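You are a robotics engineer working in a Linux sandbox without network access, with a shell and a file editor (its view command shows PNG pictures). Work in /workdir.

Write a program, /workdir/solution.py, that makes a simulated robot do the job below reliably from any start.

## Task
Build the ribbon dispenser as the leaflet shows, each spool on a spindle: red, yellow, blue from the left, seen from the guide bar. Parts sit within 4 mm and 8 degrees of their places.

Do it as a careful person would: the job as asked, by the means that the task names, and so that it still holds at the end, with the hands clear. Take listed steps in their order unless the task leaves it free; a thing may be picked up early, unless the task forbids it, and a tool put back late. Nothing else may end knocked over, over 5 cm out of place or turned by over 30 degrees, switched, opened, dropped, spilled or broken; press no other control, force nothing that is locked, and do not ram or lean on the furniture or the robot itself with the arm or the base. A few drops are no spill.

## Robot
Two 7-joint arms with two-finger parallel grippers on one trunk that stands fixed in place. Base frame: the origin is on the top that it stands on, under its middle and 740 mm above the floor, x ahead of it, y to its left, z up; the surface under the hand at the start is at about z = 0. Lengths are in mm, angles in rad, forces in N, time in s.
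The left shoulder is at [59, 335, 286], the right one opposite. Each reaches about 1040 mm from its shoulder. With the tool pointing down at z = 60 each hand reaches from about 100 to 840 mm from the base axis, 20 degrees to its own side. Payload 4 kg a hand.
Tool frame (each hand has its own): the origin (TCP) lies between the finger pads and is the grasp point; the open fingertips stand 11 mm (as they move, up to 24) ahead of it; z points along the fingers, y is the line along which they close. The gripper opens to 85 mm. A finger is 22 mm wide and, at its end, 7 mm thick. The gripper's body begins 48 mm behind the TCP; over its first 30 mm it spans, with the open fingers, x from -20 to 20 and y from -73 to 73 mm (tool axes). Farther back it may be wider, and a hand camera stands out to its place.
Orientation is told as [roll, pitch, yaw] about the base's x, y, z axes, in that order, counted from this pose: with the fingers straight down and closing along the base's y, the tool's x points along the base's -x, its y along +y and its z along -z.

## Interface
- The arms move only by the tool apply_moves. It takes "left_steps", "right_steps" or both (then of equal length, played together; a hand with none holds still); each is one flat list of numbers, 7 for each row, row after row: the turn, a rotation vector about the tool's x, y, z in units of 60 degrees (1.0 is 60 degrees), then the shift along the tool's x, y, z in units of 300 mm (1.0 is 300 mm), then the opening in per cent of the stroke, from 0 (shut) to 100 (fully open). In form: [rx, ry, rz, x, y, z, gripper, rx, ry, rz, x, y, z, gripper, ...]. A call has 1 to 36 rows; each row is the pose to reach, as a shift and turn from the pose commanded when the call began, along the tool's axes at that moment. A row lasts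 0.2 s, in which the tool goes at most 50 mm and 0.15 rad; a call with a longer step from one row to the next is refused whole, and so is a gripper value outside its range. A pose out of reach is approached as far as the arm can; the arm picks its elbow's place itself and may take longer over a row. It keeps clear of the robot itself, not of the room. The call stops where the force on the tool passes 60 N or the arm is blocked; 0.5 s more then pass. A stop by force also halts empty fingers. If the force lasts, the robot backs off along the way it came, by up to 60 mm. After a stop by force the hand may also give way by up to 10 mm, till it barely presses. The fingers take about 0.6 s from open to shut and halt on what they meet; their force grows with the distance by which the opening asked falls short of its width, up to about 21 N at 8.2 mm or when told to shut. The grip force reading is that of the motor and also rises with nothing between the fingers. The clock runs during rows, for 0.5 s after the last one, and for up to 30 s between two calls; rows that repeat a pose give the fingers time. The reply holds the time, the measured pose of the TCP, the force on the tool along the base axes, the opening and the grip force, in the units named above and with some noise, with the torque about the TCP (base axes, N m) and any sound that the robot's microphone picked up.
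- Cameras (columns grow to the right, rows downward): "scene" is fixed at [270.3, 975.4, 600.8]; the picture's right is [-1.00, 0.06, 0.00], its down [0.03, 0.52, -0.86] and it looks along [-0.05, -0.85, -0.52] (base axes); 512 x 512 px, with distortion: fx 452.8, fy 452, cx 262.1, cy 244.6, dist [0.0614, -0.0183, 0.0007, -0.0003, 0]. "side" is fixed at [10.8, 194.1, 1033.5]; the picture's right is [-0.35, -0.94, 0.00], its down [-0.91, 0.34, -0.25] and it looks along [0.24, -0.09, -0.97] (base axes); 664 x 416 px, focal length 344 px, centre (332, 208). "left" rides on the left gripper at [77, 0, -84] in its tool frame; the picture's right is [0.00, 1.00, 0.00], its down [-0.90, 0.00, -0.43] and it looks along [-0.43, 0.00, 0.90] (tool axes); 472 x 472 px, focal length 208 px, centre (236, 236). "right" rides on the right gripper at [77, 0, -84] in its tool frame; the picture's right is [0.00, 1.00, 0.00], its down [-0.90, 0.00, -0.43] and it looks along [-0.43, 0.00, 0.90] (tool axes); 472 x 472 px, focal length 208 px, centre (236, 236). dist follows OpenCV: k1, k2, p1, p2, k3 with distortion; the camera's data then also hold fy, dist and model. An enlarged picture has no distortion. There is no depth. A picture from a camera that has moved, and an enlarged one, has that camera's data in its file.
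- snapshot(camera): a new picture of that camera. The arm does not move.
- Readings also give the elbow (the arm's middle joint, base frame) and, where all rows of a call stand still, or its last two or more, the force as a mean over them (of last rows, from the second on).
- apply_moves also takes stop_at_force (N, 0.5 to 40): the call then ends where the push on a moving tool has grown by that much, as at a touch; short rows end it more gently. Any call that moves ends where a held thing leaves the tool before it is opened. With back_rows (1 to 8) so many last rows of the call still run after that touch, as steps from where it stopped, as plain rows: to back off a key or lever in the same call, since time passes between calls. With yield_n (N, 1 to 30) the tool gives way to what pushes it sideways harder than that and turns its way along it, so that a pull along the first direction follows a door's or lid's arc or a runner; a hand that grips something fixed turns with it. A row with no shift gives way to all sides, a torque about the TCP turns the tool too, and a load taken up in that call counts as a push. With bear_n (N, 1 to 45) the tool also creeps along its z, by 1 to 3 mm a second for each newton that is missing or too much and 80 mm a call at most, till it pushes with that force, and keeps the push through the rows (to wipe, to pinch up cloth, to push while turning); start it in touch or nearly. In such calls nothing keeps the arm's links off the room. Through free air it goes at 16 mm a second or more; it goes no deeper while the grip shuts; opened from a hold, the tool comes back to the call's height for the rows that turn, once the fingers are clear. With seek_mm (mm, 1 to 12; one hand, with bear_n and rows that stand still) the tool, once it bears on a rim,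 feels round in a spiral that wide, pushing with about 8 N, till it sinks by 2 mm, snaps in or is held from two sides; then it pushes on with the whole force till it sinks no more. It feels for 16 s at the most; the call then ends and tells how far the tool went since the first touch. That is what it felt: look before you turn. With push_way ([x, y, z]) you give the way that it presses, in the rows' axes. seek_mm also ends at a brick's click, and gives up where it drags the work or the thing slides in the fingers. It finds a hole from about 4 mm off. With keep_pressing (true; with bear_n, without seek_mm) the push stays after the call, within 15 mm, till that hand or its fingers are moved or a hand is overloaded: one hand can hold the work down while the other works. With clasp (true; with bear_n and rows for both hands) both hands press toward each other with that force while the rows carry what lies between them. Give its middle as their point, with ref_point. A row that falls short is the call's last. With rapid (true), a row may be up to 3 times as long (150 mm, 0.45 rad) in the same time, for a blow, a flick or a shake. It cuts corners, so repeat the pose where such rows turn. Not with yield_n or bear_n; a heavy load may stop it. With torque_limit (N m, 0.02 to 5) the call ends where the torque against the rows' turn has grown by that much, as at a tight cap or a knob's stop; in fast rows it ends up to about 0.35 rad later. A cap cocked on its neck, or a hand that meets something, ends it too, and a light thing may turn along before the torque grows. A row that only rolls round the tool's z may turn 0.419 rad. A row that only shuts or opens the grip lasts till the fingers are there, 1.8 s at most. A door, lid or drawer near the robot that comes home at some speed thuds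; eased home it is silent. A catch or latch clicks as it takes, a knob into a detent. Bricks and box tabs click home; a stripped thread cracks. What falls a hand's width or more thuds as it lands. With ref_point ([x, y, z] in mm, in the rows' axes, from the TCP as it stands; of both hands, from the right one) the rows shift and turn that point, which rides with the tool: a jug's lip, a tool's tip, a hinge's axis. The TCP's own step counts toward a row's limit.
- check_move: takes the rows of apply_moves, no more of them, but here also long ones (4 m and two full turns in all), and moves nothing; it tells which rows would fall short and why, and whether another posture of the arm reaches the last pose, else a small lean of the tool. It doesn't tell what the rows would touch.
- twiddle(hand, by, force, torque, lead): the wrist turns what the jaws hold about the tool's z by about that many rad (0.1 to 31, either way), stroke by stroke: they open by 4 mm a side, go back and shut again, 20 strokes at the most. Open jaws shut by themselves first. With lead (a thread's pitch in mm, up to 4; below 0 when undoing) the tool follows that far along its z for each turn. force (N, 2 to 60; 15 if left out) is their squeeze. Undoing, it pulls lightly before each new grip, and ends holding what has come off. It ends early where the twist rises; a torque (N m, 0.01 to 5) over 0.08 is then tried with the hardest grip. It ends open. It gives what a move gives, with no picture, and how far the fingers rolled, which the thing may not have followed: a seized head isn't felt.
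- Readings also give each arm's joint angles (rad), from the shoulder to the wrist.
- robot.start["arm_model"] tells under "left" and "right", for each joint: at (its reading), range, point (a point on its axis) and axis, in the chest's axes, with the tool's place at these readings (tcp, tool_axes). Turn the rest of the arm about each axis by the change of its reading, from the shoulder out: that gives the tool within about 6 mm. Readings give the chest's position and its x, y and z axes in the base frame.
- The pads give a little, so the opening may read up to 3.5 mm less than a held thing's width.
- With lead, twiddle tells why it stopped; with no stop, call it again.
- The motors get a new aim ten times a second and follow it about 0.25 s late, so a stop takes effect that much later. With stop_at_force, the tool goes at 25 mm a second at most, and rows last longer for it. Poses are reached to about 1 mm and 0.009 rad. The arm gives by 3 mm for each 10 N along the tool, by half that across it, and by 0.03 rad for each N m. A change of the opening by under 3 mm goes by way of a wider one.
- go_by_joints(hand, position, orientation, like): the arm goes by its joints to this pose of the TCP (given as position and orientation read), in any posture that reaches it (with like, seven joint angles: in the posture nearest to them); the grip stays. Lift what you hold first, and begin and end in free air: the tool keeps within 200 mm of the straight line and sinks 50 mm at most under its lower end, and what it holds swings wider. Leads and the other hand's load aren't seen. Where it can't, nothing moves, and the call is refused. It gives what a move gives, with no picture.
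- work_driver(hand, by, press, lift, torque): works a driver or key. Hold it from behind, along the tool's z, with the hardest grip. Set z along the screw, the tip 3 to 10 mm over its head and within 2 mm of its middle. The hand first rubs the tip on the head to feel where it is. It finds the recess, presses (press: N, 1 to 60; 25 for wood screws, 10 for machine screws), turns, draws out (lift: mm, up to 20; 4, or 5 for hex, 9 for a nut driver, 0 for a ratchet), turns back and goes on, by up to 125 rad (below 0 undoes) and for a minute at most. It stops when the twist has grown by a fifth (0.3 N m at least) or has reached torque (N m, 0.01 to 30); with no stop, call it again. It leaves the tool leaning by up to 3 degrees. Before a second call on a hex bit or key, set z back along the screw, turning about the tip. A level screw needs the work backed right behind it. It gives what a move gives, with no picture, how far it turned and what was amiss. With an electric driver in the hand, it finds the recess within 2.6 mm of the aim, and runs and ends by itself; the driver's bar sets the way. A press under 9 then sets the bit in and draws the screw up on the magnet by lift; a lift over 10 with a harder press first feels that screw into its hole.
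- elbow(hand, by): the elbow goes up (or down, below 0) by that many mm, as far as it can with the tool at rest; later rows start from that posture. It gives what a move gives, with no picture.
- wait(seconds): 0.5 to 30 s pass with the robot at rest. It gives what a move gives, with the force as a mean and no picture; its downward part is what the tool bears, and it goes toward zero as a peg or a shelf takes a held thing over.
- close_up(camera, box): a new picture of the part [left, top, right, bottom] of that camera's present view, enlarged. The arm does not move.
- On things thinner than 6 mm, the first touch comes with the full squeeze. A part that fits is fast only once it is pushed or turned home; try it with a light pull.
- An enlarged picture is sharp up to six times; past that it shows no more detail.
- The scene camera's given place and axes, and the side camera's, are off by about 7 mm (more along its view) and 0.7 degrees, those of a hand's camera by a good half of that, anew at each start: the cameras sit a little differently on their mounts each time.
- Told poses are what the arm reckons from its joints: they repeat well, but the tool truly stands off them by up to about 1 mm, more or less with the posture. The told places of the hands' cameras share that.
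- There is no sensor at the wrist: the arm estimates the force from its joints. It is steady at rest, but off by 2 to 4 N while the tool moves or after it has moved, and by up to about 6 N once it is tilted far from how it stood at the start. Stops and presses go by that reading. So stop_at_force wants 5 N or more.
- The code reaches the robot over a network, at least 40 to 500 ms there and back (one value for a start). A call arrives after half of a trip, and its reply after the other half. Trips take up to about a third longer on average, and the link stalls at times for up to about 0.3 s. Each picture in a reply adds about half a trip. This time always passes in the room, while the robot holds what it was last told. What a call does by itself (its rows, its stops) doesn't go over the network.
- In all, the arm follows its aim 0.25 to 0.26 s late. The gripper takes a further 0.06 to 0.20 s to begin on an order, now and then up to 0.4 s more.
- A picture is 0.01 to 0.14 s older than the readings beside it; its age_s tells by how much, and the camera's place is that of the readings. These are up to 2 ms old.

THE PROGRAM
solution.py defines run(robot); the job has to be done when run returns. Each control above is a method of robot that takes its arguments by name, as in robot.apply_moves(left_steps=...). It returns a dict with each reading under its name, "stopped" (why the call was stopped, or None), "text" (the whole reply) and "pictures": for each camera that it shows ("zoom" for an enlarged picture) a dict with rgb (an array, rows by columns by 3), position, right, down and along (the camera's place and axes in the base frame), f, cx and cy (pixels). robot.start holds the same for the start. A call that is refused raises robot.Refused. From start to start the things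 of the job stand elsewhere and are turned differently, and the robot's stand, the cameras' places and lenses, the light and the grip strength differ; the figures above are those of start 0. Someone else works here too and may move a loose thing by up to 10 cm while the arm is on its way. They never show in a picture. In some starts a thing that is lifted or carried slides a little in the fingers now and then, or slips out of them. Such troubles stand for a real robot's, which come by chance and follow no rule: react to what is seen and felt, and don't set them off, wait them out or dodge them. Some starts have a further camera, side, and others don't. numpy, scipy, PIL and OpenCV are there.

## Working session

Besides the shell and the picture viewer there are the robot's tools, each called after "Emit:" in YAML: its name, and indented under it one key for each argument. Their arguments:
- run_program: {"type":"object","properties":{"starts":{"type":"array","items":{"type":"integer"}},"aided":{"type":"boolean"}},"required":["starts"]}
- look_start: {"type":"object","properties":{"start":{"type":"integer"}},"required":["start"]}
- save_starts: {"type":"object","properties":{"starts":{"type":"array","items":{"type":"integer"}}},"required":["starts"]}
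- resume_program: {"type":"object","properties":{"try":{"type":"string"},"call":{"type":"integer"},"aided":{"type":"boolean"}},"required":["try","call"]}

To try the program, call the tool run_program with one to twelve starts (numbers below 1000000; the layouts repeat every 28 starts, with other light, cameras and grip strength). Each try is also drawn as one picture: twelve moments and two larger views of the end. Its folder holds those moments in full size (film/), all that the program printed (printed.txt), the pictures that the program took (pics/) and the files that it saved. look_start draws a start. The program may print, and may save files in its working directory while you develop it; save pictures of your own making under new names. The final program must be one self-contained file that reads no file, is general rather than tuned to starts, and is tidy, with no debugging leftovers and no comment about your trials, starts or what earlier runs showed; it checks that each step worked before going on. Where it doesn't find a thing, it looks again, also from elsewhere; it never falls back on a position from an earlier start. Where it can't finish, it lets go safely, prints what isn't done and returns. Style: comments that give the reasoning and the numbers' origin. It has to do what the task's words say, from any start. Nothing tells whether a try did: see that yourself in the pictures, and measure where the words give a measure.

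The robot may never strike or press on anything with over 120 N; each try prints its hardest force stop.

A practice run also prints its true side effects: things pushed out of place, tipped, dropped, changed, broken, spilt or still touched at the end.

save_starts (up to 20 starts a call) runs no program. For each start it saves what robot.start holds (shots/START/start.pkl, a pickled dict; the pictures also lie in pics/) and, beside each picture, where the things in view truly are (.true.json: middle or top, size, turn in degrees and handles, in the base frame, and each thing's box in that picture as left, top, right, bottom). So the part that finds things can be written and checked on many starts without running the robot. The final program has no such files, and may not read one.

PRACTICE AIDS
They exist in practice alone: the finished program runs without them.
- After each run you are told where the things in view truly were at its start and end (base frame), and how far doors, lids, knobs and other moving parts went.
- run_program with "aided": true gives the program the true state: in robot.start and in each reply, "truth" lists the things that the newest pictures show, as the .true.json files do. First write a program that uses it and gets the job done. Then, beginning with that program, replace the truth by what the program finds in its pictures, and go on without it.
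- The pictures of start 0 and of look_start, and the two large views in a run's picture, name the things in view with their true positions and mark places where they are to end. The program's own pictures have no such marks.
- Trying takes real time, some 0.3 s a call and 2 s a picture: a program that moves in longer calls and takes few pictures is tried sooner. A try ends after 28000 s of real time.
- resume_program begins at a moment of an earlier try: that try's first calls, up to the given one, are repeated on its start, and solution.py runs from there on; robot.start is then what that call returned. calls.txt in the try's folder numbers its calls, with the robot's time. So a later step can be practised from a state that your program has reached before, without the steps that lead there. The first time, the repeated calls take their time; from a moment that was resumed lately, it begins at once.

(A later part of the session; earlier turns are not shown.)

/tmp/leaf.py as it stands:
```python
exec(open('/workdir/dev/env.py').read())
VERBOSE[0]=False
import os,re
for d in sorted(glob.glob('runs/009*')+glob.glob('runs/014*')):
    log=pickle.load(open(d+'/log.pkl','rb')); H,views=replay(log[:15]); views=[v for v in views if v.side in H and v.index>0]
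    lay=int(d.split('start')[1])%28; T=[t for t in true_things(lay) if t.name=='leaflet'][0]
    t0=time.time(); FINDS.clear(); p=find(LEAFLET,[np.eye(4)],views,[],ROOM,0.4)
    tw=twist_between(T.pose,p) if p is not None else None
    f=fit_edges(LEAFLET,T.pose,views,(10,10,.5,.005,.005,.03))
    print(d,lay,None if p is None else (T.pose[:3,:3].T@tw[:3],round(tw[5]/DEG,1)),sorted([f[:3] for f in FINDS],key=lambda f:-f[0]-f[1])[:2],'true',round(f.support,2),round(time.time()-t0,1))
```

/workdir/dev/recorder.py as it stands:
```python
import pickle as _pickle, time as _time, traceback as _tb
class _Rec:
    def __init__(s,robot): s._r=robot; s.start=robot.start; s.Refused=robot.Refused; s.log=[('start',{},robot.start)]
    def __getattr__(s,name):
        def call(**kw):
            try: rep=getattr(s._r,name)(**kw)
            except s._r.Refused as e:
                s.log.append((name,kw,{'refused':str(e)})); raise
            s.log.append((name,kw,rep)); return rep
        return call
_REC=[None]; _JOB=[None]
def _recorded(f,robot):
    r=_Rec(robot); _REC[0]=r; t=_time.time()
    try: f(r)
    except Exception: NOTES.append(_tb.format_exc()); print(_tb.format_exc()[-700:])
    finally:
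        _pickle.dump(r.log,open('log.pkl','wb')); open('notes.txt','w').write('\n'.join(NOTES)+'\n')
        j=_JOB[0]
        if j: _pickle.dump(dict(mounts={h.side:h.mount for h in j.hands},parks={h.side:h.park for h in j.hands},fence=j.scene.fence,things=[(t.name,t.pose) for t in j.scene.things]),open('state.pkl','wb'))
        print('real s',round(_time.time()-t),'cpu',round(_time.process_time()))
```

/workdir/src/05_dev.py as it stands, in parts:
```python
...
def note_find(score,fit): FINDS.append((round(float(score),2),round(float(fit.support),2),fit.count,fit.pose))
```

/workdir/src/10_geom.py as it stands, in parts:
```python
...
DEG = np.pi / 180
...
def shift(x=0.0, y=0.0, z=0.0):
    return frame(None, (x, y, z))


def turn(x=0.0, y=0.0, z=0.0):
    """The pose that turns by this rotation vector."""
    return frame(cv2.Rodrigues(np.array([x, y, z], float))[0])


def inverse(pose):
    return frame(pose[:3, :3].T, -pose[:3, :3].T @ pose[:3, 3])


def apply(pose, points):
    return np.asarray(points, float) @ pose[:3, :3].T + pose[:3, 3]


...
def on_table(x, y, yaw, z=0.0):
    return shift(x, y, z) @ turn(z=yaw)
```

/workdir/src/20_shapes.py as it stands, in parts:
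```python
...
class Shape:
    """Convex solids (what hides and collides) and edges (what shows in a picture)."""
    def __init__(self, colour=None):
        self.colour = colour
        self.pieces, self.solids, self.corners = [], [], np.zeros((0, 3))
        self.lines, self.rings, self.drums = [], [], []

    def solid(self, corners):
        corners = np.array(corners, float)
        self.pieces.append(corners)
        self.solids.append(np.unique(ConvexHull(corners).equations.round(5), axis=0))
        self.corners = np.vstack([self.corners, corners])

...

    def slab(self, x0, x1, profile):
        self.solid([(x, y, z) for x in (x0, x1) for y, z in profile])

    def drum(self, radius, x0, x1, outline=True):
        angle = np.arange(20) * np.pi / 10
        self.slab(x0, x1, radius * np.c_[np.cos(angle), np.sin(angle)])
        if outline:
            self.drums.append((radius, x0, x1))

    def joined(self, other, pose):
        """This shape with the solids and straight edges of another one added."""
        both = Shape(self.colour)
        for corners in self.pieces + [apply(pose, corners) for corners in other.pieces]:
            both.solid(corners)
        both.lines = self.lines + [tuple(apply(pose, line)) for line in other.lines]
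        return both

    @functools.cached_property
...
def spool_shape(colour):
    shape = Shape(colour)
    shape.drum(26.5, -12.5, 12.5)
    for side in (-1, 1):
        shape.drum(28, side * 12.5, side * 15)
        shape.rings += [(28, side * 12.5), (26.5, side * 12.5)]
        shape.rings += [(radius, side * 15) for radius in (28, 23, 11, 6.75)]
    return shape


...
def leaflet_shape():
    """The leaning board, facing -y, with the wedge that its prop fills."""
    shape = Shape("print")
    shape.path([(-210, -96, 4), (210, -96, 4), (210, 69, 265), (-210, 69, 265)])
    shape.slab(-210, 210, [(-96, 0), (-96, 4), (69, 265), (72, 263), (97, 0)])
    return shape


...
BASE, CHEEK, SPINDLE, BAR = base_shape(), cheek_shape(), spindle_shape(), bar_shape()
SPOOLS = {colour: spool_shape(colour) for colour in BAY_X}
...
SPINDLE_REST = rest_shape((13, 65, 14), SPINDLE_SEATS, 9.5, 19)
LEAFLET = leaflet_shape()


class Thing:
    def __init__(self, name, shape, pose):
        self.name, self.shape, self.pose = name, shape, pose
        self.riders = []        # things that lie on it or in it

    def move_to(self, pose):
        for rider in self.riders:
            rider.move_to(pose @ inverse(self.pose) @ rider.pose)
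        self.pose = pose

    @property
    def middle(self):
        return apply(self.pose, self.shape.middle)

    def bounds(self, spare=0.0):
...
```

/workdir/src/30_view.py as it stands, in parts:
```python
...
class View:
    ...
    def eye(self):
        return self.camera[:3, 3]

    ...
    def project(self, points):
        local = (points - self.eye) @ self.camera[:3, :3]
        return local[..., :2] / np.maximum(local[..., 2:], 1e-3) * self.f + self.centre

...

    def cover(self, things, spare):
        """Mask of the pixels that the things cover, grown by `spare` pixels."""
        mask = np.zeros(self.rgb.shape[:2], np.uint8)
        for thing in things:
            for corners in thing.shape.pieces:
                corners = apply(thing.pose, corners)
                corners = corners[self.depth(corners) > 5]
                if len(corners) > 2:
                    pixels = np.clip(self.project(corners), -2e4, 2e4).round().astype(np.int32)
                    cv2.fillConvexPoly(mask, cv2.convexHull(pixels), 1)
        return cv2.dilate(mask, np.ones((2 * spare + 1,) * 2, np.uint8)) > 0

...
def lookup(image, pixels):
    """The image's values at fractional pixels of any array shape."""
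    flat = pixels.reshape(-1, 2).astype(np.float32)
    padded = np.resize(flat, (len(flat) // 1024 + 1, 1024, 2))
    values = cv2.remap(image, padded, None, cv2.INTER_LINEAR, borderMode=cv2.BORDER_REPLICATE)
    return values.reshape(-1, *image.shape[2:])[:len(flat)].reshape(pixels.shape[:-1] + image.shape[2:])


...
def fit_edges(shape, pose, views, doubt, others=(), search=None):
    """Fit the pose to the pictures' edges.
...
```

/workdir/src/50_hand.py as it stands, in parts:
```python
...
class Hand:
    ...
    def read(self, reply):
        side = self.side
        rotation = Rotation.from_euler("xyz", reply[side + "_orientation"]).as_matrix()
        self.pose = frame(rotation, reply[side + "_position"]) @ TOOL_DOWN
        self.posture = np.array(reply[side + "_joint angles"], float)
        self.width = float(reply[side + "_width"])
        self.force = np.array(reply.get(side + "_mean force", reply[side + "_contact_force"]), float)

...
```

```bash
cd /workdir; cp -r src /tmp/src_v14; python3 - <<'E'
def sub(p,pairs):
    s=open(p).read()
    for a,b in pairs:
        assert s.count(a)==1,(p,a,s.count(a)); s=s.replace(a,b)
    open(p,'w').write(s)
sub('src/20_shapes.py',[
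("""        self.pieces, self.solids, self.corners = [], [], np.zeros((0, 3))
""","""        self.pieces, self.tints, self.solids, self.corners = [], [], [], np.zeros((0, 3))
"""),
("""    def solid(self, corners):
        corners = np.array(corners, float)
        self.pieces.append(corners)
""","""    def solid(self, corners, tint=None):
        corners = np.array(corners, float)
        self.pieces.append(corners)
        self.tints.append(tint or self.colour)
"""),
("""    def slab(self, x0, x1, profile):
        self.solid([(x, y, z) for x in (x0, x1) for y, z in profile])

    def drum(self, radius, x0, x1, outline=True):
        angle = np.arange(20) * np.pi / 10
        self.slab(x0, x1, radius * np.c_[np.cos(angle), np.sin(angle)])
""","""    def slab(self, x0, x1, profile, tint=None):
        self.solid([(x, y, z) for x in (x0, x1) for y, z in profile], tint)

    def drum(self, radius, x0, x1, outline=True, tint=None):
        angle = np.arange(20) * np.pi / 10
        self.slab(x0, x1, radius * np.c_[np.cos(angle), np.sin(angle)], tint)
"""),
("""    def joined(self, other, pose):
        \"\"\"This shape with the solids and straight edges of another one added.\"\"\"
        both = Shape(self.colour)
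        for corners in self.pieces + [apply(pose, corners) for corners in other.pieces]:
            both.solid(corners)
        both.lines = self.lines + [tuple(apply(pose, line)) for line in other.lines]
        return both
""","""    def joined(self, others):
        \"\"\"This shape with the solids and straight edges of others, as (shape, pose), added.\"\"\"
        whole = Shape(self.colour)
        for shape, pose in [(self, np.eye(4)), *others]:
            for corners, tint in zip(shape.pieces, shape.tints):
                whole.solid(apply(pose, corners), tint)
            whole.lines += [tuple(apply(pose, line)) for line in shape.lines]
        return whole
"""),
("shape.drum(28, side * 12.5, side * 15)","shape.drum(28, side * 12.5, side * 15, tint=\"white\")"),
("LEAFLET = leaflet_shape()\n","""LEAFLET = leaflet_shape()
ROUND = (SPINDLE, *SPOOLS.values())

# How a part can lie on the bare table; the first is the way it is wanted.
STANCES = {
    CHEEK: [np.eye(4), *(shift(z=7) @ turn(y=side * np.pi / 2) @ shift(z=-37) for side in (-1, 1)),
            *(shift(z=42) @ turn(x=side * np.pi / 2) @ shift(z=-37) for side in (-1, 1))],
    SPINDLE: [shift(z=6), shift(z=21.5) @ turn(y=np.pi / 2)],
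    BAR: [shift(z=9.9), shift(z=8.8) @ turn(x=np.pi / 2)],
    **{shape: [shift(z=28), shift(z=15) @ turn(y=np.pi / 2)] for shape in SPOOLS.values()},
}


def levelled(pose):
    \"\"\"A round part's pose, rolled about its axis until its z points up as far as it can.\"\"\"
    return pose @ turn(x=np.arctan2(-pose[2, 1], pose[2, 2]))
"""),
])
sub('src/30_view.py',[
("""    def cover(self, things, spare):
        \"\"\"Mask of the pixels that the things cover, grown by `spare` pixels.\"\"\"
""","""    def cover(self, things, spare, counts=lambda tint: True):
        \"\"\"Mask of the pixels that the things cover, grown by `spare` pixels.\"\"\"
"""),
("""            for corners in thing.shape.pieces:
                corners""","""            for corners in itertools.compress(thing.shape.pieces, map(counts, thing.shape.tints)):
                corners"""),
])
E
cat > src/35_find.py <<'E'

# ----------------------------------------------------------------------------------------------
# Finding things: sort the pixels by colour, let all pictures vote on which places in space hold
# that colour, slide the shape over the votes, and let its edges confirm the best places.
# ----------------------------------------------------------------------------------------------

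# Warmth (log red over blue) and greenness, counted from the table's colour in the same picture,
# which takes the camera's colour cast out. Paler tones are what blur makes of a narrow ribbon.
HUES = [("table", 0.0, 0.0), ("white", 0.27, -0.01), ("walnut", 0.57, -0.09), ("beech", 0.58, 0.0),
        ("brass", 0.85, 0.11), ("yellow", 1.1, 0.22), ("red", 1.1, -0.47), ("red", 0.8, -0.3),
        ("blue", -0.4, -0.01)]
ALIKE = {"brass": ("brass", "yellow", "beech"), "yellow": ("yellow", "brass"), "steel": ("white",),
         "print": [name for name, _, _ in HUES[1:]]}
CELL = 4.0


@functools.lru_cache(maxsize=32)
def hue_names(view):
    """For each pixel of a whole view, the name of the nearest of the HUES."""
    blurred = cv2.GaussianBlur(view.rgb.astype(np.float32), (0, 0), 0.7)
    red, green, blue = np.log(blurred + 4).transpose(2, 0, 1)
    warmth, greenness = red - blue - 0.2 * green, green - (red + blue) / 2      # shade is bluer
    # The table is the coldest of the large surfaces.
    table = ~view.blocked & (warmth < np.percentile(warmth[~view.blocked], 12) + 0.06)
    warmth, greenness = warmth - np.median(warmth[table]), greenness - np.median(greenness[table])
    nearest = np.argmin([(warmth - w) ** 2 + (3 * (greenness - g)) ** 2 for _, w, g in HUES], axis=0)
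    return np.array([name for name, _, _ in HUES])[nearest]


def hues_of(tint):
    return set(ALIKE.get(tint, [tint]))


def votes(view, colour, known):
    """Two pictures: each pixel's vote for or against this colour, and the weight of its voice.

    A known thing may stand before what is sought, so its pixels speak only softly against it,
    and not at all where they have the same colour.
    """
    names, wanted = hue_names(view), hues_of(colour)
    like, table = np.isin(names, list(wanted)), names == "table"
    covered = view.cover(known, 1) & ~table
    voice = np.where(covered & ~like, 0.2, 1.0) * ~view.blocked
    voice[view.cover(known, 2, lambda tint: hues_of(tint) & wanted) & ~table] = 0
    voice[[0, -1]] = voice[:, [0, -1]] = 0
    return np.dstack([voice * (1.0 * like - (table | (covered & ~like))), voice]).astype(np.float32)


class Poll:
    """What the pictures think of points in space: from -1 (empty) to 1 (of the colour)."""

    def __init__(self, views, colour, known):
        self.ballots = [(view, votes(view, colour, known)) for view in views]

    def __call__(self, points):
        # A near view, which shows more detail, has the louder voice.
        tally = sum(lookup(ballot, view.project(points)) * np.minimum(
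            view.f / np.linalg.norm(points - view.eye, axis=-1, keepdims=True), 1.0) ** 2
            for view, ballot in self.ballots)
        return (tally[..., 0] / (tally[..., 1] + 0.05)).astype(np.float32)


def layers(shape, stance):
    """Heights at which a shape that rests in this stance is compared with the votes."""
    heights = apply(stance, shape.corners)[:, 2]
    low, high = heights.min(), min(heights.max(), 130.0)
    count = 2 if high - low < 25 else 4
    return low + (high - low) * (np.arange(count) + 0.5) / count


def stencil(shape, stance, height, cell):
    """The shape's cut at this height counts for, a halo round the cut counts against."""
    reach = int(shape.radius * 1.1 / cell) + 5
    steps = np.arange(-reach, reach + 1) * cell
    points = np.stack(np.meshgrid(steps, steps, [height]), -1)[:, :, 0]
    distance = shape.distance(apply(inverse(stance), points))
    inside, halo = distance < 0.5, (distance > 1.5 * cell) & (distance < 3.6 * cell)
    return (inside / max(inside.sum(), 1) - 0.5 * halo / halo.sum()).astype(np.float32)


def likely_poses(shape, stance, poll, area):
    """(score, pose) for the best places and headings of the shape in this stance; 1.5 is perfect."""
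    cell = CELL * (2.5 if shape is LEAFLET else 1)
    xs, ys = (np.arange(low, high, cell) for low, high in zip(*area))
    headings = np.arange(0, 360, 360 / np.clip(round(shape.radius / cell / 2) * 8, 24, 72))
    scores = np.zeros((len(headings), len(ys), len(xs)), np.float32)
    heights = layers(shape, stance)
    for height in heights:
        opinion = poll(np.stack(np.meshgrid(xs, ys, [height]), -1)[:, :, 0])
        pattern = stencil(shape, stance, height, cell)
        middle = (len(pattern) // 2,) * 2
        for score, degrees in zip(scores, headings):
            turned = cv2.warpAffine(pattern, cv2.getRotationMatrix2D(middle, -degrees, 1), pattern.shape)
            score += cv2.filter2D(opinion, -1, turned, borderType=cv2.BORDER_CONSTANT) / len(heights)
    peaks = np.argwhere((scores == maximum_filter(scores, (5, 7, 7), mode="wrap")) & (scores > 0.3))
    found = [(scores[k, j, i], on_table(xs[i], ys[j], headings[k] * DEG) @ stance) for k, j, i in peaks]
    found = sorted(found, key=lambda entry: -entry[0])[:6]
    if shape is LEAFLET:        # it faces the robot; the votes hardly tell how far back it stands
        found = [entry for entry in found if entry[1][:2, 1] @ entry[1][:2, 3] > 0][:2]
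        return [(score, pose @ shift(y=back) @ turn(z=yaw)) for score, pose in found
                for back in (0, 20, 40, 60) for yaw in (-0.04, 0.04)]
    if found and shape in SPOOLS.values():      # a blob of ribbon hardly tells which way it faces
        score, pose = found[0]
        return found[:2] + [(score, pose @ turn(*stance[2, :3] * k * np.pi / 8)) for k in range(1, 8)]
    return found


def slide_twists(reach, angle):
    """Twists along the table and about the vertical, for the grid search of fit_edges."""
    return [(reach, 0, 0, 0, 0, 0), (0, reach, 0, 0, 0, 0), (0, 0, 0, 0, 0, angle)]


def find(shape, stances, views, known, area, least_support):
    """The best fit of the shape in the area (two corners), or None if nothing there is like it."""
    best, best_merit, poll = None, 1.0, Poll(views, shape.colour, known)
    reach = 7.0 + shape.radius / 20
    for stance in stances:
        for score, pose in likely_poses(shape, stance, poll, area):
            fit = fit_edges(shape, pose, views, (reach, reach, 0.5, 0.005, 0.005, 0.15), known,
                            slide_twists(reach, min(0.25, 1.3 * reach / shape.radius)))
            merit = score + fit.support * fit.count / (fit.count + shape.radius / 3)
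            note_find(score, fit)
            if merit > best_merit and fit.support > least_support:
                best, best_merit = fit, merit
    return best
E
sed -i 's/ROOM,0.4)/ROOM,0.4); p=p and p.pose/' /tmp/leaf.py; python3 /tmp/leaf.py | sed 's/np.float64//' | cut -c1-130
```

```text
runs/009_start200 4 (array([-0.97,  0.42, -0.62]), (-0.0)) [(0.87, 0.71, 526), (0.87, 0.71, 527)] true 0.71 1.7
runs/009_start201 5 (array([-6.36,  2.83,  0.7 ]), (-0.2)) [(0.77, 0.83, 481), (0.77, 0.82, 481)] true 0.74 1.8
runs/009_start202 6 (array([ 0.16, -1.39,  0.54]), (-0.6)) [(0.77, 0.84, 477), (0.77, 0.84, 477)] true 0.84 1.7
runs/009_start203 7 (array([ 0.14, -2.09, -0.1 ]), (0.9)) [(0.85, 0.78, 543), (0.85, 0.78, 543)] true 0.77 2.0
runs/009_start204 8 (array([-0.1 ,  0.3 ,  0.62]), (0.2)) [(0.75, 0.67, 568), (0.75, 0.67, 569)] true 0.66 1.9
runs/009_start205 9 (array([7.96, 1.82, 0.18]), (-1.2)) [(0.84, 0.64, 572), (0.84, 0.64, 572)] true 0.61 1.4
runs/009_start206 10 (array([-5.61, -0.2 ,  0.16]), (0.7)) [(0.94, 0.64, 732), (0.94, 0.64, 723)] true 0.64 1.9
runs/009_start207 11 (array([-5.91, -0.99,  0.88]), (1.6)) [(0.83, 0.73, 562), (0.83, 0.7, 565)] true 0.65 1.5
runs/009_start208 12 (array([ 0.73, -0.38,  0.7 ]), (0.9)) [(0.84, 0.77, 646), (0.84, 0.77, 646)] true 0.78 1.6
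runs/009_start209 13 (array([ 9.32, 27.42,  0.05]), (-0.1)) [(0.88, 0.62, 536), (0.88, 0.61, 559)] true 0.54 1.8
runs/009_start210 14 (array([-1.68, -1.57,  1.11]), (-0.6)) [(0.81, 0.84, 490), (0.81, 0.84, 490)] true 0.83 1.7
runs/009_start211 15 (array([-2.86,  2.74,  0.11]), (0.3)) [(0.78, 0.79, 408), (0.78, 0.78, 408)] true 0.78 1.4
runs/014_start0 0 (array([-1.86, -0.61,  1.37]), (0.1)) [(0.81, 0.9, 541), (0.81, 0.9, 541)] true 0.9 1.7
runs/014_start13 13 (array([-0.62, -2.1 , -0.15]), (0.7)) [(0.87, 0.76, 610), (0.87, 0.76, 610)] true 0.71 1.7
runs/014_start29 1 (array([1.58, 3.57, 0.44]), (0.6)) [(0.85, 0.68, 630), (0.85, 0.67, 630)] true 0.66 1.7
runs/014_start6 6 (array([-6.3 ,  0.97,  0.37]), (0.0)) [(0.78, 0.93, 503), (0.78, 0.93, 503)] true 0.77 1.6
runs/014_start63 7 (array([-1.21,  1.79,  0.43]), (0.0)) [(0.83, 0.78, 665), (0.83, 0.78, 665)] true 0.79 2.2
runs/014_start92 8 (array([ 6.06, -0.39, -1.22]), (-0.1)) [(0.81, 0.6, 672), (0.81, 0.57, 678)] true 0.59 1.6
```

```bash
cd /workdir; ls; wc -l src/*.py; cat dev/build.py; cat src/05_dev.py src/10_geom.py src/20_shapes.py
```

```text
dev
pics
runs
shots
solution.py
src
start0
   11 src/05_dev.py
   77 src/10_geom.py
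  315 src/20_shapes.py
  217 src/30_view.py
  125 src/35_find.py
  117 src/40_arm.py
  157 src/50_hand.py
  166 src/55_scene.py
  114 src/58_grasp.py
  197 src/60_work.py
  298 src/70_job.py
 1794 total
import glob,sys
src=''.join(open(f).read() for f in sorted(glob.glob('/workdir/src/*.py')))
if len(sys.argv)>1:
    src+='\n'+open('/workdir/dev/recorder.py').read()
    if sys.argv[1]!='-': src+='\n'+open(sys.argv[1]).read()
    src+='\n_run=run\ndef run(robot):\n    _recorded(_run,robot)\n'
open('/workdir/solution.py','w').write(src)
import collections
WHY=collections.deque(maxlen=2000); NOTES=[]; FINDS=[]; VERBOSE=[False]
def note(*a):
    import numpy as np
    f=lambda x: np.array2string(np.asarray(x,float),precision=2,suppress_small=True,max_line_width=200) if isinstance(x,(np.ndarray,float,np.floating)) else str(x)
    line=' '.join(f(x) for x in a)
    try: line='[%d] '%len(_REC[0].log)+line
    except Exception: pass
    NOTES.append(line)
    if VERBOSE[0]: print(line)
def note_find(score,fit): FINDS.append((round(float(score),2),round(float(fit.support),2),fit.count,fit.pose))
import collections
import functools
import itertools

import cv2
import numpy as np
from scipy.ndimage import gaussian_filter1d, maximum_filter, maximum_filter1d
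from scipy.optimize import least_squares, linear_sum_assignment
from scipy.sparse.csgraph import dijkstra
from scipy.spatial import ConvexHull, cKDTree
from scipy.spatial.distance import cdist
from scipy.spatial.transform import Rotation

# ----------------------------------------------------------------------------------------------
# Rigid poses: 4 x 4 matrices, lengths in mm.
# ----------------------------------------------------------------------------------------------

DEG = np.pi / 180
UP = np.array([0.0, 0.0, 1.0])


def frame(rotation=None, origin=(0, 0, 0)):
    pose = np.eye(4)
    if rotation is not None:
        pose[:3, :3] = rotation
    pose[:3, 3] = origin
    return pose


def shift(x=0.0, y=0.0, z=0.0):
    return frame(None, (x, y, z))


def turn(x=0.0, y=0.0, z=0.0):
    """The pose that turns by this rotation vector."""
    return frame(cv2.Rodrigues(np.array([x, y, z], float))[0])


def inverse(pose):
    return frame(pose[:3, :3].T, -pose[:3, :3].T @ pose[:3, 3])


def apply(pose, points):
    return np.asarray(points, float) @ pose[:3, :3].T + pose[:3, 3]


def rotation_vector(rotation):
    return Rotation.from_matrix(rotation[:3, :3]).as_rotvec()


def nudged(pose, twist):
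    """The pose shifted by twist[:3] and turned about its own origin by twist[3:], in outer axes."""
    return frame(turn(*twist[3:])[:3, :3] @ pose[:3, :3], pose[:3, 3] + twist[:3])


def twist_between(start, end):
    """The twist with which nudged() takes start to end."""
    return np.r_[end[:3, 3] - start[:3, 3], rotation_vector(end[:3, :3] @ start[:3, :3].T)]


def apart(a, b):
    """Distance (mm) and angle (rad) between two poses."""
    twist = twist_between(a, b)
    return np.linalg.norm(twist[:3]), np.linalg.norm(twist[3:])


def unit(vector):
    return vector / np.maximum(np.linalg.norm(vector, axis=-1, keepdims=True), 1e-9)


def heading(pose):
    return np.arctan2(pose[1, 0], pose[0, 0])


def on_table(x, y, yaw, z=0.0):
    return shift(x, y, z) @ turn(z=yaw)


# ----------------------------------------------------------------------------------------------
# The things. Sizes were measured on enlarged pictures of the parts. Every part's x axis runs
# along the dispenser, y from the guide bar to the back and z up, so that in the finished
# dispenser all parts have the axes of the base.
# ----------------------------------------------------------------------------------------------

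SLOT_X = (-72.0, -24.0, 24.0, 72.0)     # slots are 14.5 x 84.5 for cheeks of 14 x 84
SLOT_FLOOR, BASE_TOP = 10.0, 22.0
BAY_X = {"red": -48.0, "yellow": 0.0, "blue": 48.0}     # left to right, seen from the bar (-y)
AXLE_Y, AXLE_Z = 12.0, 68.0             # a spindle lying on the floors of the cheeks' pockets
BORE_PLAY = 0.5                         # a spool's bore is 13 wide, a spindle 12
BAR_Y, BAR_Z = -31.0, 52.0              # the bar's middle, on the floors of the front notches
SPOOL_SEATS, SPOOL_SEAT_Z = (-88.0, 0.0, 88.0), 38.0
SPINDLE_SEATS, SPINDLE_SEAT_Z = (-45.0, 0.0, 45.0), 20.0


def box_corners(low, high):
    return np.array(list(itertools.product(*zip(low, high))), float)


class Shape:
    """Convex solids (what hides and collides) and edges (what shows in a picture)."""

    def __init__(self, colour=None):
        self.colour = colour
        self.pieces, self.tints, self.solids, self.corners = [], [], [], np.zeros((0, 3))
        self.lines, self.rings, self.drums = [], [], []

    def solid(self, corners, tint=None):
        corners = np.array(corners, float)
        self.pieces.append(corners)
        self.tints.append(tint or self.colour)
        self.solids.append(np.unique(ConvexHull(corners).equations.round(5), axis=0))
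        self.corners = np.vstack([self.corners, corners])

    def path(self, points, closed=True):
        points = np.array(points, float)
        self.lines += list(zip(points, np.roll(points, -1, 0)))[:None if closed else -1]

    def block(self, low, high):
        self.solid(box_corners(low, high))

    def box(self, low, high):
        self.block(low, high)
        pairs = itertools.combinations(box_corners(low, high), 2)
        self.lines += [(a, b) for a, b in pairs if (a != b).sum() == 1]

    def slab(self, x0, x1, profile, tint=None):
        self.solid([(x, y, z) for x in (x0, x1) for y, z in profile], tint)

    def drum(self, radius, x0, x1, outline=True, tint=None):
        angle = np.arange(20) * np.pi / 10
        self.slab(x0, x1, radius * np.c_[np.cos(angle), np.sin(angle)], tint)
        if outline:
            self.drums.append((radius, x0, x1))

    def joined(self, others):
        """This shape with the solids and straight edges of others, as (shape, pose), added."""
        whole = Shape(self.colour)
        for shape, pose in [(self, np.eye(4)), *others]:
            for corners, tint in zip(shape.pieces, shape.tints):
                whole.solid(apply(pose, corners), tint)
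            whole.lines += [tuple(apply(pose, line)) for line in shape.lines]
        return whole

    def middle(self):
        return (self.corners.min(0) + self.corners.max(0)) / 2

    def middle_of(self, pose):
        return pose @ shift(*self.middle)

    def radius(self):
        return np.linalg.norm(self.corners - self.middle, axis=1).max()

    def filling(self):
        """Points spread evenly through the inside, its outer skin included."""
        low, high = self.corners.min(0) + 0.3, self.corners.max(0) - 0.3
        step = max(3.0, self.radius / 12)
        axes = [np.linspace(a, b, int((b - a) / step) + 2) for a, b in zip(low, high)]
        points = np.stack(np.meshgrid(*axes), -1).reshape(-1, 3)
        return points[self.distance(points) < 0]

    def distance(self, points):
        """Signed distance; beside a corner it comes out too small, which is the safe side."""
        return np.min([(points @ s[:, :3].T + s[:, 3]).max(-1) for s in self.solids], axis=0)

    def hides(self, points, eye, inset=0.3):
        """Which of the points a solid hides from the eye. The inset spares the shape's own skin."""
        hidden = np.zeros(len(points), bool)
        for planes in self.solids:
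            rate = (eye - points) @ planes[:, :3].T
            rate[np.abs(rate) < 1e-9] = 1e-9
            cross = -(points @ planes[:, :3].T + planes[:, 3] + inset) / rate
            hidden |= np.where(rate < 0, cross, 0).max(1) < np.where(rate > 0, cross, 1).min(1)
        return hidden

    def edge_points(self, eye, step):
        """Points and directions along the edges and, for this eye, the outlines of round parts."""
        lines = list(self.lines)
        for radius, x0, x1 in self.drums:
            toward = np.arctan2(eye[2], eye[1])
            half = np.arccos(min(1.0, radius / (np.hypot(eye[1], eye[2]) + 1e-9)))
            for angle in (toward - half, toward + half):
                y, z = radius * np.cos(angle), radius * np.sin(angle)
                lines.append((np.array([x0, y, z]), np.array([x1, y, z])))
        starts, ends = np.array(lines).transpose(1, 0, 2)
        counts = np.maximum(1, np.linalg.norm(ends - starts, axis=1) / step).astype(int)
        which = np.repeat(np.arange(len(lines)), counts)
        share = np.concatenate([np.arange(1, n + 1) / (n + 1) for n in counts])
        points = [starts[which] + (ends - starts)[which] * share[:, None]]
        along = [unit(ends - starts)[which]]
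        for radius, x in self.rings:
            angle = np.linspace(0, 2 * np.pi, max(8, int(2 * np.pi * radius / step)), endpoint=False)
            points.append(np.c_[0 * angle + x, radius * np.cos(angle), radius * np.sin(angle)])
            along.append(np.c_[0 * angle, -np.sin(angle), np.cos(angle)])
        return np.vstack(points), np.vstack(along)


def base_shape():
    shape = Shape("walnut")
    for z, side in itertools.product((0, BASE_TOP), (-1, 1)):   # the rounded corners are left out
        shape.path([(-89, side * 56, z), (89, side * 56, z)], False)
        shape.path([(side * 96, -49, z), (side * 96, 49, z)], False)
    for x, z in itertools.product(SLOT_X, (SLOT_FLOOR, BASE_TOP)):
        shape.path([(x + a * 7.25, b * 42.25, z) for a, b in ((-1, -1), (1, -1), (1, 1), (-1, 1))])
    shape.block((-96, -56, 0), (96, 56, SLOT_FLOOR))
    shape.block((-96, -56, 0), (96, -42.25, BASE_TOP))
    shape.block((-96, 42.25, 0), (96, 56, BASE_TOP))
    for x0, x1 in zip(np.r_[-96, np.add(SLOT_X, 7.25)], np.r_[np.add(SLOT_X, -7.25), 96]):
        shape.block((x0, -56, 0), (x1, 56, BASE_TOP))
    return shape


def cheek_shape():
    """Origin under the middle of the foot. A 3.2 mm rib parts the two spindle pockets."""
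    shape = Shape("white")
    back = [(42, 0), (42, 60), (32, 74)]
    pocket = [(21.4, 74), (18.4, 68), (18.4, 52), (5.6, 52), (5.6, 68), (2.6, 74)]
    slope = [(-8, 74), (-21, 46)]
    notch = [(-25.1, 46), (-26.6, 43.5), (-26.6, 32), (-35.4, 32), (-35.4, 43.5), (-36.9, 46)]
    front = [(-42, 46), (-42, 0)]
    for y, z in back + slope + notch + front:
        shape.path([(-7, y, z), (7, y, z)], False)
    for side in (-1, 1):
        shape.path([(side * 7, y, z) for y, z in back + pocket + slope + notch + front])
        shape.path([(side * 1.6, y, z) for y, z in pocket])
        for y, z in pocket:
            shape.path([(side * 1.6, y, z), (side * 7, y, z)], False)
    shape.block((-7, -42, 0), (7, 42, 32))
    shape.block((-7, -18, 0), (7, 42, 52))
    shape.block((-1.6, -8, 0), (1.6, 32, 74))
    shape.slab(-7, 7, [(-35.4, 0)] + notch[4:] + front)
    shape.slab(-7, 7, [(-26.6, 0), (0, 0), (0, 46)] + notch[:2])
    shape.slab(-7, 7, [(-21, 0), (5.6, 0)] + pocket[4:] + slope)
    shape.slab(-7, 7, [(18.4, 0)] + back + pocket[:2])
    return shape


def spool_shape(colour):
    shape = Shape(colour)
    shape.drum(26.5, -12.5, 12.5)
    for side in (-1, 1):
        shape.drum(28, side * 12.5, side * 15, tint="white")
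        shape.rings += [(28, side * 12.5), (26.5, side * 12.5)]
        shape.rings += [(radius, side * 15) for radius in (28, 23, 11, 6.75)]
    return shape


def spindle_shape():
    shape = Shape("steel")
    shape.drum(6, -20, 20)
    shape.drum(4.5, -21.5, 21.5, outline=False)
    shape.rings += [(6, -20), (6, 20), (4.5, -21.5), (4.5, 21.5)]
    return shape


def bar_shape():
    shape = Shape("brass")
    shape.box((-80.4, -3.8, -9.9), (80.4, 3.8, 9.9))
    shape.box((-87, -8.8, -9.9), (-80.4, 8.8, 9.9))
    shape.box((80.4, -8.8, -9.9), (87, 8.8, 9.9))
    return shape


def rest_shape(half_size, seats, rail_y, top):
    """A board with two 5 mm rails across it for each seat; x is along the seated part's axis."""
    shape = Shape("beech")
    x, y, z = half_size
    shape.box((-x, -y, 0), (x, y, z))
    for seat, side in itertools.product(seats, (-1, 1)):
        shape.box((-x, seat + side * rail_y - 2.5, z), (x, seat + side * rail_y + 2.5, top))
    return shape


def leaflet_shape():
    """The leaning board, facing -y, with the wedge that its prop fills."""
    shape = Shape("print")
    shape.path([(-210, -96, 4), (210, -96, 4), (210, 69, 265), (-210, 69, 265)])
    shape.slab(-210, 210, [(-96, 0), (-96, 4), (69, 265), (72, 263), (97, 0)])
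    return shape


def mast_shape():
    """The trunk's mast between the arms, in the base frame: foot, bracket and leaning pole."""
    shape = Shape()
    angle = np.arange(12) * np.pi / 6
    ring = np.c_[np.cos(angle), np.sin(angle), 0 * angle]
    shape.solid(np.vstack([48 * ring, 48 * ring + 55 * UP, 36 * ring + 88 * UP]))
    shape.block((-140, -24, 80), (73, 24, 114))
    shape.solid(np.vstack([24 * ring + (-17, 0, 95), 24 * ring + (-190, 0, 1000)]))
    return shape


BASE, CHEEK, SPINDLE, BAR = base_shape(), cheek_shape(), spindle_shape(), bar_shape()
SPOOLS = {colour: spool_shape(colour) for colour in BAY_X}
SPOOL_REST = rest_shape((35, 120, 10), SPOOL_SEATS, 20.5, 15)
SPINDLE_REST = rest_shape((13, 65, 14), SPINDLE_SEATS, 9.5, 19)
LEAFLET = leaflet_shape()
ROUND = (SPINDLE, *SPOOLS.values())

# How a part can lie on the bare table; the first is the way it is wanted.
STANCES = {
    CHEEK: [np.eye(4), *(shift(z=7) @ turn(y=side * np.pi / 2) @ shift(z=-37) for side in (-1, 1)),
            *(shift(z=42) @ turn(x=side * np.pi / 2) @ shift(z=-37) for side in (-1, 1))],
    SPINDLE: [shift(z=6), shift(z=21.5) @ turn(y=np.pi / 2)],
    BAR: [shift(z=9.9), shift(z=8.8) @ turn(x=np.pi / 2)],
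    **{shape: [shift(z=28), shift(z=15) @ turn(y=np.pi / 2)] for shape in SPOOLS.values()},
}


def levelled(pose):
    """A round part's pose, rolled about its axis until its z points up as far as it can."""
    return pose @ turn(x=np.arctan2(-pose[2, 1], pose[2, 2]))


class Thing:
    def __init__(self, name, shape, pose):
        self.name, self.shape, self.pose = name, shape, pose
        self.riders = []        # things that lie on it or in it

    def move_to(self, pose):
        for rider in self.riders:
            rider.move_to(pose @ inverse(self.pose) @ rider.pose)
        self.pose = pose

    @property
    def middle(self):
        return apply(self.pose, self.shape.middle)

    def bounds(self, spare=0.0):
        """The corners of a box round it."""
        corners = self.shape.corners
        return apply(self.pose, box_corners(corners.min(0) - spare, corners.max(0) + spare))

    def distance(self, points):
        return self.shape.distance(apply(inverse(self.pose), points))

    def hides(self, points, eye, inset=0.3):
        back = inverse(self.pose)
        return self.shape.hides(apply(back, points), apply(back, eye), inset)


MAST = Thing("mast", mast_shape(), np.eye(4))


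# ----------------------------------------------------------------------------------------------
# The hand, in its tool frame, measured on pictures taken by the other hand.
# ----------------------------------------------------------------------------------------------

STROKE = 85.0
PAD_HALF_WIDTH = 11.0


def tip_ahead(width):
    """How far the fingertips stand ahead of the TCP: they swing on 57 mm links."""
    return 11.0 + np.sqrt(57.0 ** 2 - (width / 2 - 5.0) ** 2) - np.sqrt(57.0 ** 2 - 37.5 ** 2)


@functools.lru_cache(maxsize=None)
def hand_shape(width):
    """The fingers at this opening and the palm. The camera and the wrist are balls of the arm."""
    shape = Shape()
    gap, tip = width / 2, tip_ahead(width)
    elbow = 68.5 + 5.5 * np.sin(width / STROKE * 2.2)       # the outer link's upper joint
    for side in (-1, 1):
        def link(half, profile):
            shape.slab(-half, half, [(side * y, z) for y, z in profile])
        link(PAD_HALF_WIDTH, itertools.product((gap, gap + 7), (tip, tip - 38)))
        link(8, [(gap + 7, tip - 6), (gap + 12, tip - 6), (gap + 14, tip - 11),
                 (gap + 14, tip - 40), (gap + 7, tip - 40)])
        link(15, [(gap + 1, tip - 38), (gap + 14, tip - 37), (gap + 28, tip - 41),
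                  (gap + 36, tip - 46), (gap + 30, tip - 57), (gap + 1, tip - 50)])
        link(15, [(gap + 36, tip - 46), (gap + 22, tip - 54), (elbow - 14, -88),
                  (elbow, -80), (elbow, -66)])
        link(19.5, [(gap + 1, tip - 52), (gap + 14, tip - 52), (19, -88), (6, -82)])
    shape.slab(-19.5, 19.5, [(-18, -48), (18, -48), (40, -72), (40, -100), (-40, -100), (-40, -72)])
    return shape


@functools.lru_cache(maxsize=None)
def hand_points(width):
    """Points on the hand: close together on the fingers' ends, sparse farther back."""
    gap, tip = width / 2, tip_ahead(width)
    points = [hand_shape(width).corners, hand_shape(width).filling]
    for side in (-1, 1):
        for half, y0, y1, lowest in ((PAD_HALF_WIDTH, 0, 7, 0), (8, 7, 14, 9)):
            grid = np.meshgrid(np.linspace(-half, half, 6), side * (gap + np.linspace(y0, y1, 3)),
                               tip - np.linspace(lowest, 38, 10))
            points.append(np.stack(grid, -1).reshape(-1, 3))
    return np.vstack(points)
```

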